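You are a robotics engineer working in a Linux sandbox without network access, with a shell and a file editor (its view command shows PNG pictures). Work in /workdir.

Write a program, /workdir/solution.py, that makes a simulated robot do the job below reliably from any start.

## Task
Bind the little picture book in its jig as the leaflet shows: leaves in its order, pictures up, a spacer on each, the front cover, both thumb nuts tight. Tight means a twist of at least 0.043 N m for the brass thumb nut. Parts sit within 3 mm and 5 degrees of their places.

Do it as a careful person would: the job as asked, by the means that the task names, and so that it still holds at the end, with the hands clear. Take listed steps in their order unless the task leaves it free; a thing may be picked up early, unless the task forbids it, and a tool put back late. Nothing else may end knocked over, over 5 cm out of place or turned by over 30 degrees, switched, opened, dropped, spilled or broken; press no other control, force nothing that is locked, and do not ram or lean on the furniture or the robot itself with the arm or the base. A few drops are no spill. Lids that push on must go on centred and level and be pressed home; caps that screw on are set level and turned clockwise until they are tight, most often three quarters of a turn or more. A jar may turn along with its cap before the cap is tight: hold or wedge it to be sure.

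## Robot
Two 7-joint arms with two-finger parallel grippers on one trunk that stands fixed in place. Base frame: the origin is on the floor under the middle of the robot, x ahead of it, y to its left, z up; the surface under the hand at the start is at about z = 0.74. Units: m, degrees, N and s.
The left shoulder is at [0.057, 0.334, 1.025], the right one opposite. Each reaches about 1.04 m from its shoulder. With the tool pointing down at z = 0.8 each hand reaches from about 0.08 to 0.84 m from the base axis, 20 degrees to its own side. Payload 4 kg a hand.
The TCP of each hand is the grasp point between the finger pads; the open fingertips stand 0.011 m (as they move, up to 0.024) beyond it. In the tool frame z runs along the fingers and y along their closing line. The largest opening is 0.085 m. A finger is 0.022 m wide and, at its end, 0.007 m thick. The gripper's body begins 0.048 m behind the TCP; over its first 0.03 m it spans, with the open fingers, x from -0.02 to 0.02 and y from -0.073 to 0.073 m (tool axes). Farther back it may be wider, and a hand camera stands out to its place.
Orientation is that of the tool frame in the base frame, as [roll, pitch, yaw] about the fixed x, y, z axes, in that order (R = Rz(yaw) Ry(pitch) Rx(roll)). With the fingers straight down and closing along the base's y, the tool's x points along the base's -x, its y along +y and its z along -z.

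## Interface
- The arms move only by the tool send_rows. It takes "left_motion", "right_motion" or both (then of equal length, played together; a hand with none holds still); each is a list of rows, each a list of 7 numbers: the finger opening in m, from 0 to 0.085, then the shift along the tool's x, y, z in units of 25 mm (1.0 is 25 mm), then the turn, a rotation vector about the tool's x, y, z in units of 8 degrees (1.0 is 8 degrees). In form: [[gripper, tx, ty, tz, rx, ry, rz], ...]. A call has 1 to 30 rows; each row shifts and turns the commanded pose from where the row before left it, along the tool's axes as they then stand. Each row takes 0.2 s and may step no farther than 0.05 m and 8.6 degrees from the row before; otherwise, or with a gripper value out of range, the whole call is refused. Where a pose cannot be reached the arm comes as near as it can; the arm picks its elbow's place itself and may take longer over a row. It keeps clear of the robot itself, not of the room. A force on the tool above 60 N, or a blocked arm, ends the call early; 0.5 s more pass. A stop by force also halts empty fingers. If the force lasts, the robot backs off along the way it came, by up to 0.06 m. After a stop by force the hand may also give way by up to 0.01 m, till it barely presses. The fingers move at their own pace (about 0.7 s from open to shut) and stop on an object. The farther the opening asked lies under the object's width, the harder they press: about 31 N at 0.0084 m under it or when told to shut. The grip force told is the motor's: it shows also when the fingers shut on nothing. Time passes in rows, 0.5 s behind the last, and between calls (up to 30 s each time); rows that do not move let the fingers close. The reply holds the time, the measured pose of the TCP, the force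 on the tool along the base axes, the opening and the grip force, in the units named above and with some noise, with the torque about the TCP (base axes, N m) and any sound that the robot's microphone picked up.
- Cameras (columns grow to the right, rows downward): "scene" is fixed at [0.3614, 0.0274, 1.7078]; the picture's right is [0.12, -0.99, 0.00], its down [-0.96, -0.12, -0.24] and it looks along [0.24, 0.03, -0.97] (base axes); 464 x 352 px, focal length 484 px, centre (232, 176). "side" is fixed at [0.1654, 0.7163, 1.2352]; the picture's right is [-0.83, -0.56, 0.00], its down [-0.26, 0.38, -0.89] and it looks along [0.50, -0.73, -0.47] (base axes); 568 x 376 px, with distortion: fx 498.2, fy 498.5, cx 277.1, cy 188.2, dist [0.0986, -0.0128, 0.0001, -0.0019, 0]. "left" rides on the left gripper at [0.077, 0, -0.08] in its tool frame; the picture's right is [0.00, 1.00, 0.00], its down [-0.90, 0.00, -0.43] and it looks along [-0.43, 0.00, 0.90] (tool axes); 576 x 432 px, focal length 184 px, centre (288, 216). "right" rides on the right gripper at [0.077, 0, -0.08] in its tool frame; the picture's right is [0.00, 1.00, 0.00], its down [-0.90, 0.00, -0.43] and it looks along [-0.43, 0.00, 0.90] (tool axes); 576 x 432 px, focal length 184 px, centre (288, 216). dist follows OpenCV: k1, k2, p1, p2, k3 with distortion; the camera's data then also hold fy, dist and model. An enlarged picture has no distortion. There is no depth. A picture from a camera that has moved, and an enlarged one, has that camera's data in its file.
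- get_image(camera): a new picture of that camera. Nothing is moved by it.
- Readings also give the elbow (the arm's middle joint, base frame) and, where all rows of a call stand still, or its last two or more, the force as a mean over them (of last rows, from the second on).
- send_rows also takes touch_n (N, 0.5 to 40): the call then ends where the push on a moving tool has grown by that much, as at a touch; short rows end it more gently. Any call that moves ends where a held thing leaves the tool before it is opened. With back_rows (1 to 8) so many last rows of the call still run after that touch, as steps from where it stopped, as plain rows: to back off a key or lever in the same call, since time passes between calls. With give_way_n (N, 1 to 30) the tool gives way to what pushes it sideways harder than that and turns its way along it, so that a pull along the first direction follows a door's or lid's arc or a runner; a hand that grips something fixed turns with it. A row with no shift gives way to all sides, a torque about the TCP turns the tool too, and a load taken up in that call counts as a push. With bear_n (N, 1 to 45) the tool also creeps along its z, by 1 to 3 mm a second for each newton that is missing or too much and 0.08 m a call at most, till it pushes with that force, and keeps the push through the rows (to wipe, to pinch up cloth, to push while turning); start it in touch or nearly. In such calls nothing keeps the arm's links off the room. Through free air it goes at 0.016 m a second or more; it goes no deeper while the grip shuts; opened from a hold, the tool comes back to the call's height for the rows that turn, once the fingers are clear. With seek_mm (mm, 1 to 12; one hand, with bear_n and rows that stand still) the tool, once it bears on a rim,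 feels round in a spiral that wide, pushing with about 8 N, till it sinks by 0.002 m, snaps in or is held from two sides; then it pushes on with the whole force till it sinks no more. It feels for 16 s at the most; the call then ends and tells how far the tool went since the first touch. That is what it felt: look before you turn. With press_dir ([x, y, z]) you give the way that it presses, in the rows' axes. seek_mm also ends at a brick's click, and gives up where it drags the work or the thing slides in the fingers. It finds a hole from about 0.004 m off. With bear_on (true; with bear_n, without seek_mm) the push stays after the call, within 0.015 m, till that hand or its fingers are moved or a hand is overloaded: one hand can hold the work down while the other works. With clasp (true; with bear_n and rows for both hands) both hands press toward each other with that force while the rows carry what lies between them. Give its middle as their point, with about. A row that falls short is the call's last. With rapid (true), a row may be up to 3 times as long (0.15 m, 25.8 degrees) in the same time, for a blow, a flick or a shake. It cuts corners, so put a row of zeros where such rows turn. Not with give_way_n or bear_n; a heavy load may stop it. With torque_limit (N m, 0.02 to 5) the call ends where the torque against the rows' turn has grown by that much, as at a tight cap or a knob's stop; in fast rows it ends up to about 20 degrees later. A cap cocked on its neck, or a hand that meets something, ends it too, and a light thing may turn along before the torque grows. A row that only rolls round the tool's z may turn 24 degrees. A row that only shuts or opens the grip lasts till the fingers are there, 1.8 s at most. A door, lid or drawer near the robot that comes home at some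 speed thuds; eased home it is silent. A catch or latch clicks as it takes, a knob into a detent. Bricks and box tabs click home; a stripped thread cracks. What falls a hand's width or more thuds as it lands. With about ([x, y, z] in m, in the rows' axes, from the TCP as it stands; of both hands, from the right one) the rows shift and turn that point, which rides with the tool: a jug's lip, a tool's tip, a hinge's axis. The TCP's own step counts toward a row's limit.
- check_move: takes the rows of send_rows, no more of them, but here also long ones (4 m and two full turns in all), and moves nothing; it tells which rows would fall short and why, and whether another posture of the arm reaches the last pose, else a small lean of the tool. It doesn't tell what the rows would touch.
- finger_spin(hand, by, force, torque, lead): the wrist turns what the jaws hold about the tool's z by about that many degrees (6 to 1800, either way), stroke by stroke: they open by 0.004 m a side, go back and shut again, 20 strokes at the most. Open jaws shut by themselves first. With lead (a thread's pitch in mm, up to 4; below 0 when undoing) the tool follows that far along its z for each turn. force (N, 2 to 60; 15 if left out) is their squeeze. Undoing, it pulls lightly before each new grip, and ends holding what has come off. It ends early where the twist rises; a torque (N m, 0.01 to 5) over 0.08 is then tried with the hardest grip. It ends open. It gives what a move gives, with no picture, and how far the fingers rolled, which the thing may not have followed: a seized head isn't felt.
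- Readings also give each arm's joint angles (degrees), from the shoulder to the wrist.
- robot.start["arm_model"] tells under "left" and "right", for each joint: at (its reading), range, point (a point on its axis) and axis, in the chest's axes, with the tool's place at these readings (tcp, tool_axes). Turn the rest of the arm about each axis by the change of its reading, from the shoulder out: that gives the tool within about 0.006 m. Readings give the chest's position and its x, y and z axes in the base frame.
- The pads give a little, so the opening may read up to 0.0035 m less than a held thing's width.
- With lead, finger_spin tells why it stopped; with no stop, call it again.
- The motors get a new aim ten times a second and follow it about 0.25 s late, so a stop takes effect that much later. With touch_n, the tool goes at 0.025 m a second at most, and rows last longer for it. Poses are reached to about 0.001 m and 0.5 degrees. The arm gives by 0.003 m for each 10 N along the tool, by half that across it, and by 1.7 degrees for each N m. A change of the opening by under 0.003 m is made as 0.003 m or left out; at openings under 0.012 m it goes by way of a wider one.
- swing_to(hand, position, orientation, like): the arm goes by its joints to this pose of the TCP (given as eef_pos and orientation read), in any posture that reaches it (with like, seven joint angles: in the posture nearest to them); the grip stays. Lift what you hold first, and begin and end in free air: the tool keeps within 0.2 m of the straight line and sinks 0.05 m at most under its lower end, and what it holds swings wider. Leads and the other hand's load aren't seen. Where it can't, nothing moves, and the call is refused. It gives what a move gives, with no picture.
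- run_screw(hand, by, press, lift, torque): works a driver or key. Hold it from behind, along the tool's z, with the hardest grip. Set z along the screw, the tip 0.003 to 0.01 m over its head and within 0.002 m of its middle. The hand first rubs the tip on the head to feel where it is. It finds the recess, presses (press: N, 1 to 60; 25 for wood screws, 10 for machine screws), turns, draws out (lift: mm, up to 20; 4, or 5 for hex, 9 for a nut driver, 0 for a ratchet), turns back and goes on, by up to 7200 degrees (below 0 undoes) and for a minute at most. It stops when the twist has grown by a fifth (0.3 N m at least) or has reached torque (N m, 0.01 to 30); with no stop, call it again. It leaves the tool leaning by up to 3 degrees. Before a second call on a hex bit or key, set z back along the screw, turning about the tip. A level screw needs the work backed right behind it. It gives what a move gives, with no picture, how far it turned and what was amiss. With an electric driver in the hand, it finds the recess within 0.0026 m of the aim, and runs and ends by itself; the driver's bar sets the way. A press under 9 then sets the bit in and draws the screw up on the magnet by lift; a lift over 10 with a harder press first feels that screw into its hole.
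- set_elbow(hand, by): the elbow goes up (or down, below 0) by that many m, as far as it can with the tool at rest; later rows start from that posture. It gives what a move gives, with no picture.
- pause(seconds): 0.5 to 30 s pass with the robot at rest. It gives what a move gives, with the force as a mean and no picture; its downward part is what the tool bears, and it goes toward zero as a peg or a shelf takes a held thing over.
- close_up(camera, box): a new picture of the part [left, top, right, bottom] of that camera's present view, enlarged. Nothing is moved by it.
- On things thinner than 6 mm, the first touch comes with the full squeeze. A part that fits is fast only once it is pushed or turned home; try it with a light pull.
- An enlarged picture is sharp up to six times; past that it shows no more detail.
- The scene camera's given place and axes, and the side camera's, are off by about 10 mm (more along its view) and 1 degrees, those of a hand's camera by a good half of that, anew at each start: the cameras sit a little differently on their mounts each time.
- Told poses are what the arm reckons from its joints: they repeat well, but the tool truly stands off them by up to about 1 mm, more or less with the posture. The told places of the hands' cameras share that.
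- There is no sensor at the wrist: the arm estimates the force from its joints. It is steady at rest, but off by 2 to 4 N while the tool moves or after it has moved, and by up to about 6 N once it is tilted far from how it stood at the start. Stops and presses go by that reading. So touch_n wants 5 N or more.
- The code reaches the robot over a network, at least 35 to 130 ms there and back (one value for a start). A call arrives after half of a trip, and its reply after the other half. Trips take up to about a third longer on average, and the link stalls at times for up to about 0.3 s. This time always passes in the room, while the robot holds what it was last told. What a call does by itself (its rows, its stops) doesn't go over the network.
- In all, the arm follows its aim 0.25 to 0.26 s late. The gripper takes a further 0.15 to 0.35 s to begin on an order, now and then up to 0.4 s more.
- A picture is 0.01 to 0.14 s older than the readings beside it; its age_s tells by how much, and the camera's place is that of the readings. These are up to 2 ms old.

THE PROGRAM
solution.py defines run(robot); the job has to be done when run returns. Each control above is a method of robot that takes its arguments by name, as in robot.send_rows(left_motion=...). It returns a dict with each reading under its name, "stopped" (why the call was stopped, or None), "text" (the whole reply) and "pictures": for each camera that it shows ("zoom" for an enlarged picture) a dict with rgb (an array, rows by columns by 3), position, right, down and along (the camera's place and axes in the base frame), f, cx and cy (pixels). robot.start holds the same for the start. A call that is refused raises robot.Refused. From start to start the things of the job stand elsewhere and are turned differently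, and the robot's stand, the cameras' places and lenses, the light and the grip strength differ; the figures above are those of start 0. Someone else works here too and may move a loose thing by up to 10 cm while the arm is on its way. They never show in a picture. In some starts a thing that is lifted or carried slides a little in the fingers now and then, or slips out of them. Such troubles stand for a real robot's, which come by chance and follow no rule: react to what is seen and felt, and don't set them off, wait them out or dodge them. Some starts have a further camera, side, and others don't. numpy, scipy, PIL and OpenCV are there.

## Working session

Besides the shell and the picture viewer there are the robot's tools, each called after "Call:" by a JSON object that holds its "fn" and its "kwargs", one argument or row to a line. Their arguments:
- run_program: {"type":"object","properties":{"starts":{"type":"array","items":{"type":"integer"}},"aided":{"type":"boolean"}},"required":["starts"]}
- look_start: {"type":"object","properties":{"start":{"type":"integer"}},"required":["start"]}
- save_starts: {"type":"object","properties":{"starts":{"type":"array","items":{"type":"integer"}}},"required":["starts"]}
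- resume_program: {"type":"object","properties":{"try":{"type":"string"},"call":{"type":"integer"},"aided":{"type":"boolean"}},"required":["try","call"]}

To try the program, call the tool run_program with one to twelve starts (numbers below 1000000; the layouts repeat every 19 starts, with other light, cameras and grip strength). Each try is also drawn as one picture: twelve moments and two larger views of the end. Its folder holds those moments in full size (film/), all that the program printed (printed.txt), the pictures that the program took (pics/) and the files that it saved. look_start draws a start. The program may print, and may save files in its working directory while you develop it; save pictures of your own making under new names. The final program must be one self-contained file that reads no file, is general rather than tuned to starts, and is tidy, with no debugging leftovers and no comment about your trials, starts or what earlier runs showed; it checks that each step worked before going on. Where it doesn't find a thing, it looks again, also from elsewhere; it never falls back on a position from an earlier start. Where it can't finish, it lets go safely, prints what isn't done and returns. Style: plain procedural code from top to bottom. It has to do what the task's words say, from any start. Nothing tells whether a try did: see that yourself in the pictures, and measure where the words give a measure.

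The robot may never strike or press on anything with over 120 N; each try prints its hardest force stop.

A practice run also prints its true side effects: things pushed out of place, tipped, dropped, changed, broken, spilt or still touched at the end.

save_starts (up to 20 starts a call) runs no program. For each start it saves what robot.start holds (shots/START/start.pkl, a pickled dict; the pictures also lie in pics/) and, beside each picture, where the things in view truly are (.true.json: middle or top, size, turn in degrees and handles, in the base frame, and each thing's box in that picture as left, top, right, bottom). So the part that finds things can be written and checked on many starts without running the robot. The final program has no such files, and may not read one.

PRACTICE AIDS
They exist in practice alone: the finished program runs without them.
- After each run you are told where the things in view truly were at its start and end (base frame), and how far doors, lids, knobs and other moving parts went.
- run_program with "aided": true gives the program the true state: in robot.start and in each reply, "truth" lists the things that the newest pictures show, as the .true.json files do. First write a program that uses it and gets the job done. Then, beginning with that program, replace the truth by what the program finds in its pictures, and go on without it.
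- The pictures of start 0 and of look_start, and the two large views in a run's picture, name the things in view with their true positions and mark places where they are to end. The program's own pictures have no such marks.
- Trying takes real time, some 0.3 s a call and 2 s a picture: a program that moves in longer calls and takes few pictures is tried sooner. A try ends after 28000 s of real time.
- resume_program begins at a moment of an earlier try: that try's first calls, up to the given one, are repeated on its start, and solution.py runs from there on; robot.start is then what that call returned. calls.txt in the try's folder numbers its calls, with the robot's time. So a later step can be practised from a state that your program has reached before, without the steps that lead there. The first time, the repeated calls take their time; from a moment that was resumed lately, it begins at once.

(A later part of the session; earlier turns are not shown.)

```bash
cd /workdir && sed -n 1,420p src/p3.py
```

```text
def take_stock(kind, count):
    """Where the parts of a kind wait, looking from further places till all have been seen."""
    found = []
    for T in sightings(kind, count=count, least=0.7 if kind == "nut" else 0.62):
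        if all(norm((middle(kind, T) - middle(kind, other))[:2]) > 0.025 for other in found):
            found.append(T)
        if len(found) == count:
            break
    return found


def survey():
    """Find the jig and the parts, read the leaflet and calibrate both cameras; gives the order of the leaves."""
    S.jig = search("jig")
    S.leaflet = leaflet_behind(S.jig)
    order = read_leaflet()
    for hand in HANDS:
        visit(hand, pose(downward(MID_HEADING[hand]), (0.55, middle("jig", S.jig)[1] + 0.12 * SIDE[hand], TABLE + 0.24)))
        leaves = [(kind, T) for kind in LEAVES for T in spot(hand, kind)] or [("blue", search("blue"))]
        calibrate(hand, *min(leaves, key=lambda leaf: norm(middle(*leaf) - S.shoulder[hand])))
    S.jig = level(search("jig"))
    S.known = {kind: take_stock(kind, 1) for kind in LEAVES + ("cover",)}
    S.known["spacer"] = take_stock("spacer", len(LEAVES))
    S.known["nut"] = [pose(p=(*middle("nut", T)[:2], TABLE)) for T in take_stock("nut", 2)]
    S.rests = [(SPACER_REST if kind == "spacer" else LEAF_REST, level(shift(z=REST - T[2, 3]) @ T))
               for kind in S.known for T in S.known[kind] if kind != "nut"]
    orient_jig()
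    S.leaflet[0, 3] = leaflet_behind(S.jig)[0, 3]
    return order


# ---------------------------------------------------------------- holding things

def way_up(T):
    """The steepest direction that runs along the finger pads of a hand in this pose."""
    return (0, 0, 1) - T[2, 1] * T[:3, 1]


def take(hand, kind, T, grip, width):
    """Lower the open fingers around a part, shut them on it and lift it."""
    above = pose(p=0.014 * way_up(T @ grip))
    if creep(hand, inv(above) @ steer(hand, above @ T @ grip, 0.008)) > 0.0015:
        follow(hand, [shift(z=(fingertip(width) - fingertip(opening(hand)) - 1) * MM) @ tool(hand)])
    face = pose(p=middle(kind, T)) if kind == "nut" else T @ shift(z=bounds(kind)[1, 2] * MM)
    if apply(inv(face), fingertips(tool(hand), width))[:, 2].min() > 0:
        raise Setback(f"the fingers cannot get down beside the {NAMES[kind]}")
    set_jaw(hand, width - 0.004)
    held = inv(tool(hand)) @ T
    held[1, 3] = inv(grip)[1, 3]
    S.held = SimpleNamespace(hand=hand, kind=kind, pose=held, width=width)
    if not gripping():
        raise Setback(f"the fingers missed the {NAMES[kind]}")
    move(hand, shift(z=0.02) @ S.aim[hand], 0.008)
    S.misses = 0


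def gripping():
    return S.held is not None and -0.002 < opening(S.held.hand) - S.held.width < 0.003


def in_hand():
    """Where the held part is now."""
    hand, kind = S.held.hand, S.held.kind
    if not gripping():
        raise Setback(f"the {NAMES[kind]} has left the fingers")
    view = look(hand, corners(kind, tool(hand) @ S.held.pose, 12))
    view.blockers += posts()
    guess = view.tool @ S.held.pose
    if kind == "nut":
        results = [fit(shape, guess, (3, 3, 0.01, 0.1, 0.1, 0.1), [view], widest=4, loose=shape == "crown")
                   for shape in RINGS]
    else:
        results = [fit(kind, guess, (4, 1, 3, 3, 6, 2), [view], widest=4)]
        if results[0].quality < 0.75:
            results.append(fit(kind, guess, (10, 2, 6, 10, 20, 3), [view], widest=12))
    result = max(results, key=lambda result: result.quality)
    if result.quality < 0.5:
        raise Setback(f"the {NAMES[kind]} cannot be made out in the fingers")
    S.held.pose = inv(view.tool) @ result.pose
    return result.pose


def release(hand):
    set_jaw(hand, opening(hand) + 0.01)
    S.held = None
    move(hand, raised(hand, S.aim[hand], CLEAR + 0.005), 0.01)


def put_back():
    """Lay the held part down where it came from, as level as the arm can."""
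    hand, kind, held = S.held.hand, S.held.kind, S.held.pose
    if kind == "nut":
        goals = [pose(downward(*angles)) for angles in product(range(0, 360, 30), range(LEANS[0], LEANS[1] + 1, 2))]
    else:
        goals = [home @ inv(held) @ pose(rot("y", tip)) for home in both_ways(kind, S.home) for tip in range(-40, 41, 5)]
    heights, options = relief(S.height), []
    for goal in goals:
        goal = pose(p=middle(kind, S.home) - middle(kind, goal @ held)) @ goal
        goal = shift(z=S.home[2, 3] - corners(kind, goal @ held)[:, 2].min()) @ goal
        fall = max(0.0, TABLE + 0.001 - fingertips(goal, S.held.width)[:, 2].min())
        goal = shift(z=fall) @ goal
        cramped = clearance(heights, apply(goal, underside(S.held.width)[1])) < 0.002
        options.append((strain(hand, [goal]) + 3 * slant(goal @ held) + 3 * fall / MM + 1000 * cramped, goal))
    if not ranked(options):
        raise Setback(f"the {NAMES[kind]} cannot be taken back to its place")
    goal = ranked(options)[0][1]
    travel(hand, shift(z=0.015) @ goal)
    creep(hand, shift(z=-0.0005) @ goal)
    S.last_seen = middle(kind, S.home)
    release(hand)


def let_go():
    """After a setback: put down what is still held, open the fingers and lift them clear."""
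    for hand in HANDS:
        try:
            if gripping() and S.held.hand == hand:
                put_back()
        except Setback as trouble:
            print(f"Setback: {trouble}")
            if gripping():
                creep(hand, shift(z=TABLE - tool(hand)[2, 3]) @ S.aim[hand])
        if S.held and S.held.hand == hand:
            S.last_seen, S.held = middle(S.held.kind, tool(hand) @ S.held.pose), None
        if fingertips(tool(hand), opening(hand))[:, 2].min() < CLEAR:
            set_jaw(hand, max(S.jaw[hand], opening(hand) + 0.006 * (S.reading[hand + "_gripper_force"] > 3)))
            follow(hand, path(hand, S.aim[hand], drawn_in(hand, raised(hand, S.aim[hand], CLEAR + 0.005)), 0.01))


def regroup(trouble):
    """Report a setback, let go and give both arms a fresh posture."""
    print(f"Setback: {trouble}")
    let_go()
    for hand in HANDS:
        try:
            park(hand)
        except Setback as further:
            print(f"Setback: {further}")
        unfold(hand)


def next_part(kind):
    """The place where the next part of a kind was seen at the start, if it was."""
    S.home = S.known[kind].pop(0) if S.known[kind] else None
    S.last_seen = None if S.home is None else middle(kind, S.home)
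    return S.home


def find_part(kind):
    """Find a part that is not where it was thought to be, passing over those that still wait or are in place."""
    others = [middle(kind, T) for T in S.known[kind] + (fastened() if kind == "nut" else [])]

    def astray(T):
        return T is not None and all(norm((middle(kind, T) - other)[:2]) > 0.012 for other in others)

    for T in filter(astray, sightings(kind, S.last_seen, len(others) + 1, (0.0, 0.02, 0.04))):
        T = examine(kind, T)
        if astray(T):
            S.home, S.last_seen = level(T) if S.home is None else S.home, middle(kind, T)
            return T
    if not S.known[kind]:
        raise Setback(f"the {NAMES[kind]} is nowhere to be seen")
    return next_part(kind)


# ---------------------------------------------------------------- leaves, spacers and the cover

def flat_grip(kind, x, heading, lean):
    """The tool's pose in the frame of a flat part that it holds across its width."""
    angle = np.radians(abs(lean)) + 1e-6
    depth = 2.5 + 0.4 * PAD * np.sin(angle)
    height = depth + bounds(kind)[1, 2] / 2
    behind = -height * np.tan(angle)
    ahead = min(height / np.tan(angle), 2 * PAD / np.cos(angle) + behind)
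    way = 1 if lean >= 0 else -1
    corner = np.array([-way * (ahead + behind) / 2, 0, -depth])
    tcp = corner - downward(0, lean) @ (-way * PAD, 0, fingertip(2 * HALF * MM))
    return pose(rot("z", heading), (x * MM, 0, 0)) @ pose(downward(0, lean), tcp * MM)


def plan_flat(kind, T):
    """The hand and grip that reach both the part and the posts, as upright as can be.

    Where the jig is far off, the part is threaded with a slight tilt, which its holes allow.
    """
    for tilt in (0, 3, 5, 7):
        options = []
        for start, heading, lean in product(both_ways(kind, T), (0, 180), range(-12, 31, 2)):
            grip = flat_grip(kind, 0 if kind == "spacer" else -24, heading, lean)
            for hand, way in product(HANDS, (-1, 1)):
                end = S.jig @ pose(rot("x", way * tilt))
                stops = [shift(z=z) @ P @ grip for P in (end, start) for z in (0.045, 0)]
                options.append((strain(hand, stops) + abs(lean) * (1 if lean > 0 else 2), hand, start, grip))
        if ranked(options):
            return ranked(options)[0][1:]
    raise Setback(f"the {NAMES[kind]} is out of reach")


def on_rest(T):
    return slant(T) < 2.5 and abs(T[2, 3] - REST) < 0.003


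def pick_flat(kind, T):
    hand, T, grip = plan_flat(kind, T)
    use(hand)
    S.jaw[hand] = 2 * HALF * MM + GAP
    travel(hand, shift(z=0.045) @ T @ grip)
    result = fit(kind, T, (10, 10, 5, 1, 1, 8), [look(hand, corners(kind, T, 14))])
    if result.quality < 0.6:
        raise Setback(f"the {NAMES[kind]} is not where it was")
    take(hand, kind, result.pose, grip, 2 * HALF * MM)
    in_hand()


def thread_flat(layer):
    """Lower the held part over the posts and let it drop onto the stack; gives where it then lies."""
    hand, kind = S.held.hand, S.held.kind

    def over(height, x=0.0, y=0.0):
        for tilt in sorted(range(-9, 10), key=abs):
            part = S.jig @ pose(rot("x", tilt), np.array([x, y, POST_TOP + abs(tilt) / 3]) * MM)
            goal = part @ inv(S.held.pose)
            if stretch(hand, goal) < REACH and -goal[2, 2] > np.cos(np.radians(40)):
                return shift(z=height * MM) @ goal
        raise Setback(f"the {NAMES[kind]} has turned too far in the fingers")

    def threaded():
        holes = apply(inv(S.jig) @ in_hand(), grid([0], (-HOLE_Y, HOLE_Y), [0]) * MM) / MM
        return holes[:, 2].max() < POST_TOP - 2 and norm(holes[:, :2] - [[0, -HOLE_Y], [0, HOLE_Y]], axis=1).max() < 2.5

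    for x, y in ((0, 0), (0, 0), (0.7, 0), (-0.7, 0), (0, 0.7), (0, -0.7)):
        for back in (0, 30, -30):
            travel(hand, over(9, back))
            if measure_jig(hand, (in_hand(), *(bounds(kind) + [[-1.5], [1.5]]))):
                break
        else:
            raise Setback("the jig is not where it was")
        aim = steer(hand, over(2.5, x, y), 0.0065)
        drop = apply(inv(S.jig), fingertips(tool(hand), opening(hand)))[:, 2].min() - (layer + 1) * MM
        aim = shift(z=-min(drop, (POST_TOP + 2 - layer) * MM)) @ aim
        short = creep(hand, aim)
        if threaded():
            break
    else:
        raise Setback(f"the {NAMES[kind]} does not go on the posts")
    for aside in circle(4)[[0, 2, 1, 3]] * 0.8 * MM:
        if short > 0.002:       # a hole has caught on the shoulder below the thread
            move(hand, shift(z=short + 0.0015) @ pose(p=aside) @ aim, 0.003)
            short = creep(hand, pose(p=aside) @ aim, 0.002)
    release(hand)
    S.last_seen = middle(kind, S.jig)
    S.height = max(S.height, layer + bounds(kind)[1, 2])
    return in_stack(hand, kind, layer) if measure_jig(hand) else None


def in_stack(hand, kind, layer):
    """The pose of a part if it is seen to lie flat in its place in the stack, else None."""
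    place = S.jig @ shift(z=layer * MM)
    view = look(hand, corners(kind, place, 12))
    view.blockers += posts()
    result = fit(kind, place, (2, 2, 8, 5, 5, 3), [view])
    return result.pose if result.quality > 0.65 and seated(kind, result.pose, layer) else None


def like_jig(kind, T):
    """Of the two poses of a part whose ends look alike, the one that points the jig's way."""
    return end_for_end(kind, T) if kind in ("spacer", "back") and T[:3, 0] @ S.jig[:3, 0] < 0 else T


def seated(kind, T, layer):
    off = (corners(kind, inv(S.jig) @ like_jig(kind, T)) - corners(kind, shift(z=layer * MM))) / MM
    flat = abs(off[:, 2]).max() < (4.5 if kind == "spacer" else 2)      # a small part's height is hard to judge
    return flat and norm(off.mean(0)[:2]) < 2.8 and norm(off[:, :2], axis=1).max() < 5


def add_flat(kind, layer):
    """Bring one flat part into the stack, whatever befalls it on the way."""
    T = next_part(kind)
    for _ in range(16):
        try:
            T = recover_flat(kind, layer) if T is None else T
            if seated(kind, T, layer):
                S.top = S.top if kind == "spacer" else (kind, layer)
                return
            pick_flat(kind, T)
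            T = thread_flat(layer)
        except Setback as trouble:
            regroup(trouble)
            T = None
    raise Setback(f"the {NAMES[kind]} could not be put in its place")


# ---------------------------------------------------------------- setting things right

def relief(layer):
    """A height map, in cells of 1 mm, of the rests, the waiting parts, the jig and the book."""
    boxes = [(S.jig, (JIG[0], -JIG[2], JIG_FOOT), (JIG[1], JIG[2], -1)),
             (S.jig, (FAR, -HALF, 0), (NEAR, HALF, layer)),
             (S.jig, (FAR, -HALF, 0), (STEP - 2, HALF, LEAF * np.ceil(layer / LEAF))), *posts()]
    boxes += [(T, *bounds(kind)) for kind in S.known for T in S.known[kind]]
    for rest, T in S.rests:
        boxes += [(T, *ridge) for ridge in rest[1:]]
        boxes += [(pose(T[:3, :3], (T + beside)[:3, 3] / 2), *rest[0]) for other, beside in S.rests
                  if other == rest and norm((beside - T)[:3, 3]) < 0.09]
    heights = np.full((2000, 2000), TABLE, np.float32)
    heights[abs(np.arange(2000) - cells(middle("jig", S.jig))[1]) > ROOM] = TABLE + 0.13
    margin = np.array([1.5, 1.5, 0])
    solids = [apply(T, grid(*zip(low - margin, high + margin)) * MM) for T, low, high in boxes]
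    for points in sorted(solids, key=lambda points: points[:, 2].max()):
        cv2.fillConvexPoly(heights, cv2.convexHull(cells(points)), float(points[:, 2].max()))
    return heights


def cells(points):
    return np.int32(np.rint(points[..., :2] / MM + (0, 1000)))


def clearance(heights, points):
    where = cells(points)
    return (points[..., 2] - heights[where[..., 1], where[..., 0]]).min(-1)


@lru_cache
def underside(width):
    """Points on the fingertips, and on the rest of the hand, that can meet something as it takes this width."""
    half, tip, across = width / MM / 2, fingertip(width), np.linspace(-PAD, PAD, 5)
    tips = np.vstack([grid(across, (half + 1, half + 4, half + 7), [tip]),
                      grid(across, [half + 7 + GAP / MM / 2], [fingertip(width + GAP)])])
    body = np.vstack([grid((-8, 0, 8), (half + 17, half + 24), [tip - 18]),
                      grid(range(-20, 21, 8), np.arange(half + 4, half + 38, 8), [tip - 38]),
                      grid(range(-40, 33, 8), range(4, 45, 8), [-47]), grid(range(-56, 101, 8), (4, 12, 20), [-60]),
                      grid([-56], range(4, 53, 16), range(-200, -60, 20))])
    return [np.vstack([points, points * (1, -1, 1)]) * MM for points in (tips, body)]


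def sunk(G, width, depth, heights):
    """A hand's pose with the fingertips let down past G by this depth, or as far as there is room; None if none."""
    tips, body = underside(width)
    G = G @ shift(z=-fingertip(width) * MM)
    sinks = -np.arange(-14, depth, 0.5)[:, None] * MM * way_up(G)
    free = np.cumprod(clearance(heights, apply(G, tips) + sinks[:, None]) > -0.0003).sum()
    G = pose(p=sinks[free - 1]) @ G
    return G if free and clearance(heights, apply(G, body)) > 0.002 else None


def flat_pinches(kind, T, hold, half, heights):
    """Ways to pinch a fallen flat part at one place, as (flaw, tool pose, width): the more edge covered, the better."""
    low, high = bounds(kind)
    rims = block_edges(low[0], high[0] if kind in ("spacer", "cover") else STEP, HALF, high[2], high[2], np.zeros(3))
    rims = np.array([rim[:, :3] for rim in (rims[2:] if half == HALF else rims[:2])]) * MM
    for roll, heading, lean in product(range(-20, 21, 5), (0, 180), range(-30, 31, 5)):
        sine, cosine = np.sin(np.radians(abs(roll))), np.cos(np.radians(roll))
        width = (2 * half * cosine + high[2] * sine) * MM
        G = T @ hold @ pose(rot("x", roll) @ downward(heading, lean), (0, 0, high[2] * MM))
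        G = sunk(G, width, high[2] + 2.5 + half * sine, heights)
        if G is None or -G[2, 2] < 0.8:
            continue
        x, _, z = np.moveaxis(apply(inv(G) @ T, rims) / MM, -1, 0)
        covered = ((abs(x) < PAD) * np.clip(fingertip(width) - z - 0.7, 0, 3.5)).sum(1).min()
        grounded = clearance(heights, apply(G, underside(width)[0])) < 0.0005    # then the tips have to bear down
        if covered > 2:
            yield 400 / covered + abs(roll) + abs(lean) / 4, shift(z=-0.002 * grounded) @ G, width


def nut_pinches(T, turn, heights):
    """Ways to pinch a fallen nut from one side, as (flaw, tool pose, width): the easier to stand it up, the better."""
    heading = np.degrees(np.arctan2(T[1, 2], T[0, 2])) + turn
    for lean, offset in product((LEANS[0], -15, 0, 15, 30, 40), range(-8, 9, 2)):
        ahead, across, down = T[:3, 2] @ downward(heading, lean)
        by_ends = abs(across) > 0.98
        width = (NUT_H if by_ends else 2 * NUT_R) * MM
        G = sunk(pose(downward(heading, lean), middle("nut", T)) @ shift(offset * MM), width, 5.5, heights)
        if G is None or (abs(across) > 0.2 and not by_ends):
            continue
        x, _, z = middle("nut", inv(G) @ T) / MM
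        inside = min(PAD - abs(x), fingertip(width) - z)
        needed = 180 if by_ends else np.degrees(np.arctan2(ahead, -down))
        if inside > 1.5:
            yield 100 / inside + 2 * abs(needed - np.clip(needed, *LEANS)) + abs(lean) / 4, G, width


def plan_pinches(kind, T, heights):
    """The best hand, grip and width for each place where a fallen part can be pinched, best first."""
    if kind == "nut":
        places = [nut_pinches(T, turn, heights) for turn in range(0, 360, 15)]
    elif kind == "spacer":
        places = [flat_pinches(kind, T, shift(x * MM), HALF, heights) for x in (-10, 0, 10)]
        places += [flat_pinches(kind, T, pose(rot("z", 90), (0, y * MM, 0)), SPACER_HALF, heights)
                   for y in range(-28, 29, 7)]
    else:
        places = [flat_pinches(kind, T, shift(x * MM), HALF, heights) for x in range(-99, -14, 7)]
    choices = []
    for pinches in places:
        options = []
        for (flaw, G, width), hand in product(pinches, HANDS):
            grip = inv(T) @ G
            there = strain(hand, [shift(z=0.03) @ G, G])
            back = min(50, *(strain(hand, [home @ grip]) for home in both_ways(kind, S.home)))
            overhang = middle(kind, inv(grip))[0] / MM
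            options.append((flaw + there + back + max(overhang / 8, -overhang / 3), hand, grip, width))
        choices += ranked(options)[:1]
    return [choice[1:] for choice in ranked(choices)]


def coax(kind, T, heights):
    """Slide a fallen part a little way toward free room, with the shut fingers on its face."""
    low, high = bounds(kind)
    around = grid(np.arange(low[0] - 12, high[0] + 13, 3), np.arange(low[1] - 12, high[1] + 13, 3), [0])
    around = apply(turned_nut(T) if kind == "nut" else T, around * MM)
    way = min((rot("z", angle) @ (0.015, 0, 0) for angle in range(0, 360, 30)),
              key=lambda way: np.maximum(0, -clearance(heights, (around + way)[:, None])).sum())
    options = []
    for hand, heading, lean in product(HANDS, range(-90, 91, 15), range(0, 31, 6)):
        G = pose(downward(heading, lean), middle(kind, T)) @ shift(PAD * (lean > 0) * MM, 0, -fingertip(0) * MM)
        room = min(0.002, clearance(heights, apply(G, np.vstack(underside(0)))))
        options.append((strain(hand, [G]) + lean - 10 * room / MM, hand, G))
    if not ranked(options):
        raise Setback(f"the {NAMES[kind]} is out of reach")
```

```bash
cd /workdir && sed -n 420,782p src/p3.py
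```

```text
        raise Setback(f"the {NAMES[kind]} is out of reach")
    _, hand, G = ranked(options)[0]
    use(hand)
    S.jaw[hand] = 0.0
    travel(hand, shift(z=0.015) @ G, max(CLEAR, corners(kind, T)[:, 2].max() + 0.01))
    creep(hand, shift(z=-0.01) @ G, 0.002)
    follow(hand, path(hand, S.aim[hand], pose(p=way) @ S.aim[hand], 0.0015), bear_n=5)
    move(hand, raised(hand, S.aim[hand], CLEAR + 0.02))


def fetch_home(kind, T, layer):
    """Take a fallen part back to where it waited; each miss in a row calls for another way of doing it."""
    heights = relief(layer)
    choices = plan_pinches(kind, T, heights) if S.misses % 3 else []
    if not choices:
        coax(kind, T, heights)
        T = find_part(kind)
        choices = plan_pinches(kind, T, heights)
    if not choices:
        raise Setback(f"there is no room for the fingers beside the {NAMES[kind]}")
    hand, grip, width = choices[min(len(choices) - 1, 2 * (S.misses % 3 == 2))]
    use(hand)
    S.jaw[hand] = width + GAP
    travel(hand, pose(p=0.035 * way_up(T @ grip)) @ T @ grip, max(CLEAR, corners(kind, T)[:, 2].max() + 0.01))
    take(hand, kind, T, grip, width)
    in_hand()
    put_back()


def recover_flat(kind, layer):
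    """Find a flat part that has gone astray and make ready for a new try; gives where the part then lies."""
    find_jig()
    T = in_stack(visit(*vantage(middle(kind, S.jig))), kind, layer)
    T = find_part(kind) if T is None else T
    if seated(kind, T, layer):
        return T
    S.misses += 1
    if S.misses > 1 or not on_rest(T):
        fetch_home(kind, T, layer)
        T = S.home
    square_book()
    return T


def recover_nut():
    """Find a nut that has gone astray and stand it on its open end where it waited; gives its pose.

    Picked up with the hand leaning one way and put down with it leaning the other, it tips by a quarter turn.
    """
    for _ in range(5):
        T = find_part("nut")
        if slant(T) < 10 and norm((T - S.home)[:3, 3]) < 0.015:
            return pose(p=T[:3, 3])
        S.misses += 1
        fetch_home("nut", T, STACK + COVER)
    raise Setback("the thumb nut will not stand up")


def fit_top(hand, guess=None, slack=(6, 6, 8, 5, 5, 8)):
    """Fit the uppermost leaf or cover of the book."""
    kind, layer = S.top
    place = S.jig @ shift(z=layer * MM)
    view = look(hand, corners(kind, place, 16))
    view.blockers += posts()
    if kind == "cover":
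        view.blockers += [(post_tip(y), (-NUT_R, -NUT_R, -7), (NUT_R, NUT_R, NUT_H)) for y in (-HOLE_Y, HOLE_Y)]
    elif kind in LEAVES:
        view.blockers.append((place @ shift(z=STUB * MM), *(bounds("spacer") + [[-1.5], [1.5]])))
    return fit(kind, place if guess is None else guess, slack, [view])


def reseat_book(T):
    """Take the whole book by its sides, set it square in the jig and slide it off the fence that it rides on."""
    downhill = np.clip(T[:2, 2] * 0.06, -0.002, 0.002)
    T = pose(rot("z", yaw_of(T)), (*T[:2, 3], S.jig[2, 3] + 0.001))
    options = []
    for hand, heading, lean in product(HANDS, (0, 180), range(-12, 31, 2)):
        grip = flat_grip("cover", (FAR + NEAR) / 2, heading, lean)
        stops = [shift(z=z) @ P @ grip for P in (T, S.jig) for z in (0.035, 0)]
        options.append((strain(hand, stops) + abs(lean), hand, grip))
    _, hand, grip = min(options, key=lambda option: option[0])
    use(hand)
    S.jaw[hand] = 0.07
    travel(hand, shift(z=0.035) @ T @ grip)
    creep(hand, T @ grip)
    set_jaw(hand, 0.052)
    move(hand, shift(z=0.004) @ S.aim[hand], 0.003)
    creep(hand, shift(z=-0.0055) @ steer(hand, shift(z=0.005) @ S.jig @ grip, 0.002), 0.001)
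    follow(hand, [shift(*downhill * share) @ S.aim[hand] for share in (0.5, 1)])
    release(hand)


def square_book():
    """See to it that the book lies flat between the jig's fences; tells whether it does."""
    kind, layer = S.top
    for tries_left in range(5, -1, -1):
        find_jig()
        centre = middle(kind, S.jig)
        hand = visit(*vantage(centre))
        top = fit_top(hand)
        found = [top.pose] if top.quality > 0.55 else [
            T for T in spot(hand, kind, 4) if norm((middle(kind, T) - centre)[:2]) < 0.06]
        if not found or seated(kind, found[0], layer):
            return bool(found)
        if tries_left:
            reseat_book(like_jig(kind, found[0]))
    return False


# ---------------------------------------------------------------- thumb nuts

def nut_grip(heading, lean):
    """The tool's pose in the frame of an upright nut, with the fingertips just above its lower rim."""
    corner = np.array([0.24 * lean - PAD, 0, 2.5])
    tcp = corner - downward(0, lean) @ (-PAD, 0, fingertip(2 * NUT_R * MM))
    return pose(rot("z", heading)) @ pose(downward(0, lean), tcp * MM)


def plan_nut(y, T=None):
    """The hand, heading and lean for turning a nut on this post, and the headings for picking it up at T."""
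    for leans in ([0], range(6, 28, 3)):
        options = []
        for lean, hand in product(leans, HANDS):
            sweep = (-STROKE / 2, 0, STROKE / 2) if lean else (-65, 0, 65)
            cost, heading = min((strain(hand, [shift(z=z) @ post_tip(y) @ nut_grip(heading + turn, lean)
                                               for turn in sweep for z in (0.014, -0.008)]), heading)
                                for heading in range(-90, 91, 10))
            picks = [(0, heading)] if T is None else sorted(
                (strain(hand, [shift(z=z) @ T @ nut_grip(pick, lean) for z in (0.035, 0)]), pick)
                for pick in range(-135, 136, 45))
            reachable = [pick for effort, pick in picks if np.isfinite(effort)]
            options.append((cost + picks[0][0] / 4 + lean, hand, heading, lean, reachable))
        if ranked(options):
            return ranked(options)[0][1:]
    raise Setback("a thumb nut or its post is out of reach")


def stroke(hand, nut, degrees, sink=0.0):
    """Turn the hand clockwise about the nut's axis, aiming lower by sink in mm."""
    steps = np.linspace(0, degrees, int(np.ceil(abs(degrees) / 6)) + 1)[1:]
    start = shift(z=-sink * MM) @ inv(nut) @ S.aim[hand]
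    stopped = follow(hand, [nut @ pose(rot("z", -step)) @ start for step in steps])
    if stopped and "left the tool" not in stopped:
        raise Setback(f"the {hand} hand was stopped: {stopped}")


def spin(hand, degrees):
    """Let the wrist turn the nut, then wind back; gives how far it got if the nut held it back."""
    before = S.reading[hand + "_joint angles"][6]
    S.reading = reply = S.robot.finger_spin(hand=hand, by=degrees, force=20, torque=TIGHT, lead=PITCH)
    S.aim[hand] = tool(hand)
    set_jaw(hand, 0.024)
    back = SIDE[hand] * (before - S.reading[hand + "_joint angles"][6])
    follow(hand, [S.aim[hand] @ pose(rot("z", step)) for step in np.linspace(0, back, int(abs(back) / 8) + 2)[1:]])
    return reply["fingers rolled"] if "twist" in (reply["stopped"] or "") else None


def pick_nut(hand, T, grip):
    use(hand)
    S.jaw[hand] = 0.026
    travel(hand, shift(z=0.035) @ T @ grip)
    result = fit("nut", T, (10, 10, 0.3, 0.1, 0.1, 0.1), [look(hand, corners("nut", T, 14))], widest=9)
    if result.quality < 0.6:
        raise Setback("the thumb nut is not where it was")
    take(hand, "nut", result.pose, grip, 2 * NUT_R * MM)
    in_hand()


def set_nut(hand, y, heading):
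    """Set the held nut level on a post; gives where it then is.

    Its rim is first touched on the post's tip: once it has gone on, it sits clearly lower than that.
    """
    def sight(height):
        travel(hand, pose(p=rot("z", heading) @ (-0.012, 0, 0.014)) @ post_tip(y) @ turn @ inv(S.held.pose))
        if not measure_jig(hand, (in_hand(), *bounds("nut"))):
            raise Setback("the jig is not where it was")
        if norm((S.held.pose - as_picked)[:3, 3]) > 0.002:
            raise Setback("the thumb nut has slid in the fingers")
        return find_tip(hand, pose(p=(*post_tip(y)[:2, 3], height)))

    def lower(tip, aside, above):
        goal = shift(z=above) @ tip @ pose(p=rot("z", heading) @ (*aside, 0) * MM) @ turn @ inv(S.held.pose)
        creep(hand, shift(z=-above - 0.006) @ steer(hand, goal, 0.006), 0.001)
        if not gripping():
            raise Setback("the thumb nut has left the fingers")
        return pose(p=(tool(hand) @ S.held.pose)[:3, 3])

    as_picked = S.held.pose
    turn = pose(rot("z", heading - heading_of(hand, S.aim[hand]) + yaw_of(S.aim[hand] @ as_picked)))
    for aside in ((0, 0), (0, 0), (0.8, 0), (-0.8, 0), (0, 0.8), (0, -0.8)):
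        height = post_tip(y)[2, 3]
        rim = lower(sight(height), (0, 4.4), 0.003)[2, 3]
        if abs(rim - height) > 0.0028:
            continue
        nut = lower(sight(rim), aside, 0.0015)
        if nut[2, 3] < rim - 0.0012:
            return nut
        touching, cover = S.aim[hand], fit_top(hand).pose
        move(hand, shift(z=0.006) @ touching, 0.003)
        lifted = fit_top(hand, cover, (0.2, 0.2, 8, 0.1, 0.1, 0.1)).pose
        if lifted[2, 3] > cover[2, 3] + 0.003:      # the book came up too, so the nut had gone on
            creep(hand, touching, 0.001)
            return nut
    raise Setback("the thumb nut does not go on the post")


def start_nut(y, T, tries):
    """Pick up a nut, set it on a post and give it its first turn."""
    hand, heading, lean, picks = plan_nut(y, T)
    pick_nut(hand, T, nut_grip(picks[tries % len(picks)], lean))
    nut = set_nut(hand, y, heading + STROKE / 2)
    S.held = None
    stroke(hand, nut, STROKE)
    S.thread_left = THREAD - PITCH * STROKE / 360
    release(hand)


def nut_on_post(hand, nut, heading):
    """Measure a nut on its post from both ends of a stroke, with the hand open; None if it is not there."""
    views = []
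    for turn in (-STROKE / 2, STROKE / 2):
        stroke(hand, nut, heading_of(hand, S.aim[hand]) - heading - turn)
        views.append(look(hand, corners("nut", nut, 10)))
    result = fit("crown", nut, (2, 2, 6, 0.1, 0.1, 0.1), views, widest=4, loose=True)
    return pose(p=result.pose[:3, 3]) if result.quality > 0.45 else None


def nut_gap(hand, nut, heading):
    """Where a nut that has to be on its post is, and how far above the cover in mm."""
    nut = nut_on_post(hand, nut, heading)
    if nut is None:
        raise Setback("the thumb nut is not on its post")
    return nut, (nut[2, 3] - S.jig[2, 3]) / MM - STACK - COVER


def spin_tight(hand, heading, nut):
    """Run a nut down with an upright hand, till the wrist twice in a row feels that it is tight."""
    felt = False
    for _ in range(10):
        nut, gap = nut_gap(hand, nut, heading)
        if felt and gap > SEATED:
            raise Setback("the thumb nut jams above the cover")
        nut = shift(z=-min(0.5, gap) * MM) @ nut
        stroke(hand, nut, STROKE / 2)
        move(hand, nut @ nut_grip(heading, 0))
        rolled = spin(hand, 90 if felt else 720)
        if felt and rolled is not None and rolled < 45:
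            return
        felt = rolled is not None
    raise Setback("the thumb nut does not get tight")


def turn_on(hand, heading, lean, nut, degrees):
    """Take a fresh grip on a nut and turn it, bearing down so that the book stays in the jig."""
    stroke(hand, nut, heading_of(hand, S.aim[hand]) - heading)
    move(hand, nut @ nut_grip(heading, lean))
    set_jaw(hand, 0.009)
    stroke(hand, nut, degrees, 1.5)
    if opening(hand) / MM > 2 * NUT_R - 1.5:
        S.thread_left -= PITCH * (heading - heading_of(hand, tool(hand))) / 360
    S.jaw[hand] = 0.024
    follow(hand, [S.aim[hand]] * 3 + [shift(z=0.0015) @ S.aim[hand]])


def stroke_tight(hand, heading, lean, nut):
    """Run a nut down with a leaning hand.

    Its wrist cannot tell the nut's twist from the post's, so it turns on past the end of the thread,
    in short strokes. There the pads slip on the knurl, which takes more twist than the job asks.
    """
    nut, gap = nut_gap(hand, nut, heading)
    if gap > max(0.0, S.thread_left) + SEATED:
        S.thread_left = min(gap + 1, THREAD)
    for _ in range(8):
        at_first = S.thread_left
        for _ in range(6):
            if S.thread_left > -OVERRUN:
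                lower = min(gap, 1 + at_first - S.thread_left) * MM
                degrees = STROKE if S.thread_left > PITCH / 3 else STROKE / 2
                turn_on(hand, heading + STROKE / 2, lean, shift(z=-lower) @ nut, degrees)
        nut, gap = nut_gap(hand, nut, heading)
        if gap > max(0.0, S.thread_left) + SEATED:
            raise Setback("the thumb nut stands too high")
        if S.thread_left <= -OVERRUN:
            return
    raise Setback("the thumb nut does not get tight")


def tighten_nut(y):
    """Run the nut on this post down tight; tells whether there is one."""
    hand, heading, lean, _ = plan_nut(y)
    nut = shift(z=-0.004) @ post_tip(y)
    use(hand)
    S.jaw[hand] = 0.026
    travel(hand, shift(z=0.022) @ nut @ nut_grip(heading - STROKE / 2, lean))
    nut = nut_on_post(hand, nut, heading)
    if nut is None:
        return False
    creep(hand, nut @ nut_grip(heading + STROKE / 2, lean))
    if lean:
        stroke_tight(hand, heading, lean, nut)
    else:
        spin_tight(hand, heading, nut)
    move(hand, raised(hand, S.aim[hand], CLEAR + 0.01), 0.01)
    return True


def add_nut(y):
    """Screw a nut tight on one post, whatever befalls it on the way."""
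    T, S.thread_left = next_part("nut"), THREAD
    for tries in range(16):
        try:
            square_book()
            if T is not None:
                start_nut(y, T, tries)
            if tighten_nut(y):
                S.nuts.append(y)
                return
            T = recover_nut()
        except Setback as trouble:
            regroup(trouble)
            T = None
    raise Setback("a thumb nut could not be screwed on")


# ---------------------------------------------------------------- the job

def prepare():
    for hand in reversed(HANDS):
        unfold(hand)
    for _ in range(3):
        try:
            return survey()
        except Setback as trouble:
            print(f"Setback: {trouble}")
    raise Setback("the work place could not be surveyed")


def run(robot):
    set_up(robot)
    left = ["the leaves and spacers", "the front cover", "the thumb nuts"]
    try:
        for count, colour in enumerate(prepare()):
            add_flat(colour, count * LEAF)
            add_flat("spacer", count * LEAF + STUB)
        left.pop(0)
        add_flat("cover", STACK)
        left.pop(0)
        add_nut(-HOLE_Y)
        add_nut(HOLE_Y)
        left = ["the book's seat in the jig"]
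        if not square_book():
            raise Setback("it does not lie flat there")
        print("The book is bound and both thumb nuts are tight.")
    except (Setback, robot.Refused) as trouble:
        print(f"Not finished: {', '.join(left)} ({trouble}).")
    for hand in HANDS:
        try:
            let_go()
            park(hand)
        except Setback as trouble:
            print(f"The {hand} hand is not parked: {trouble}")
```

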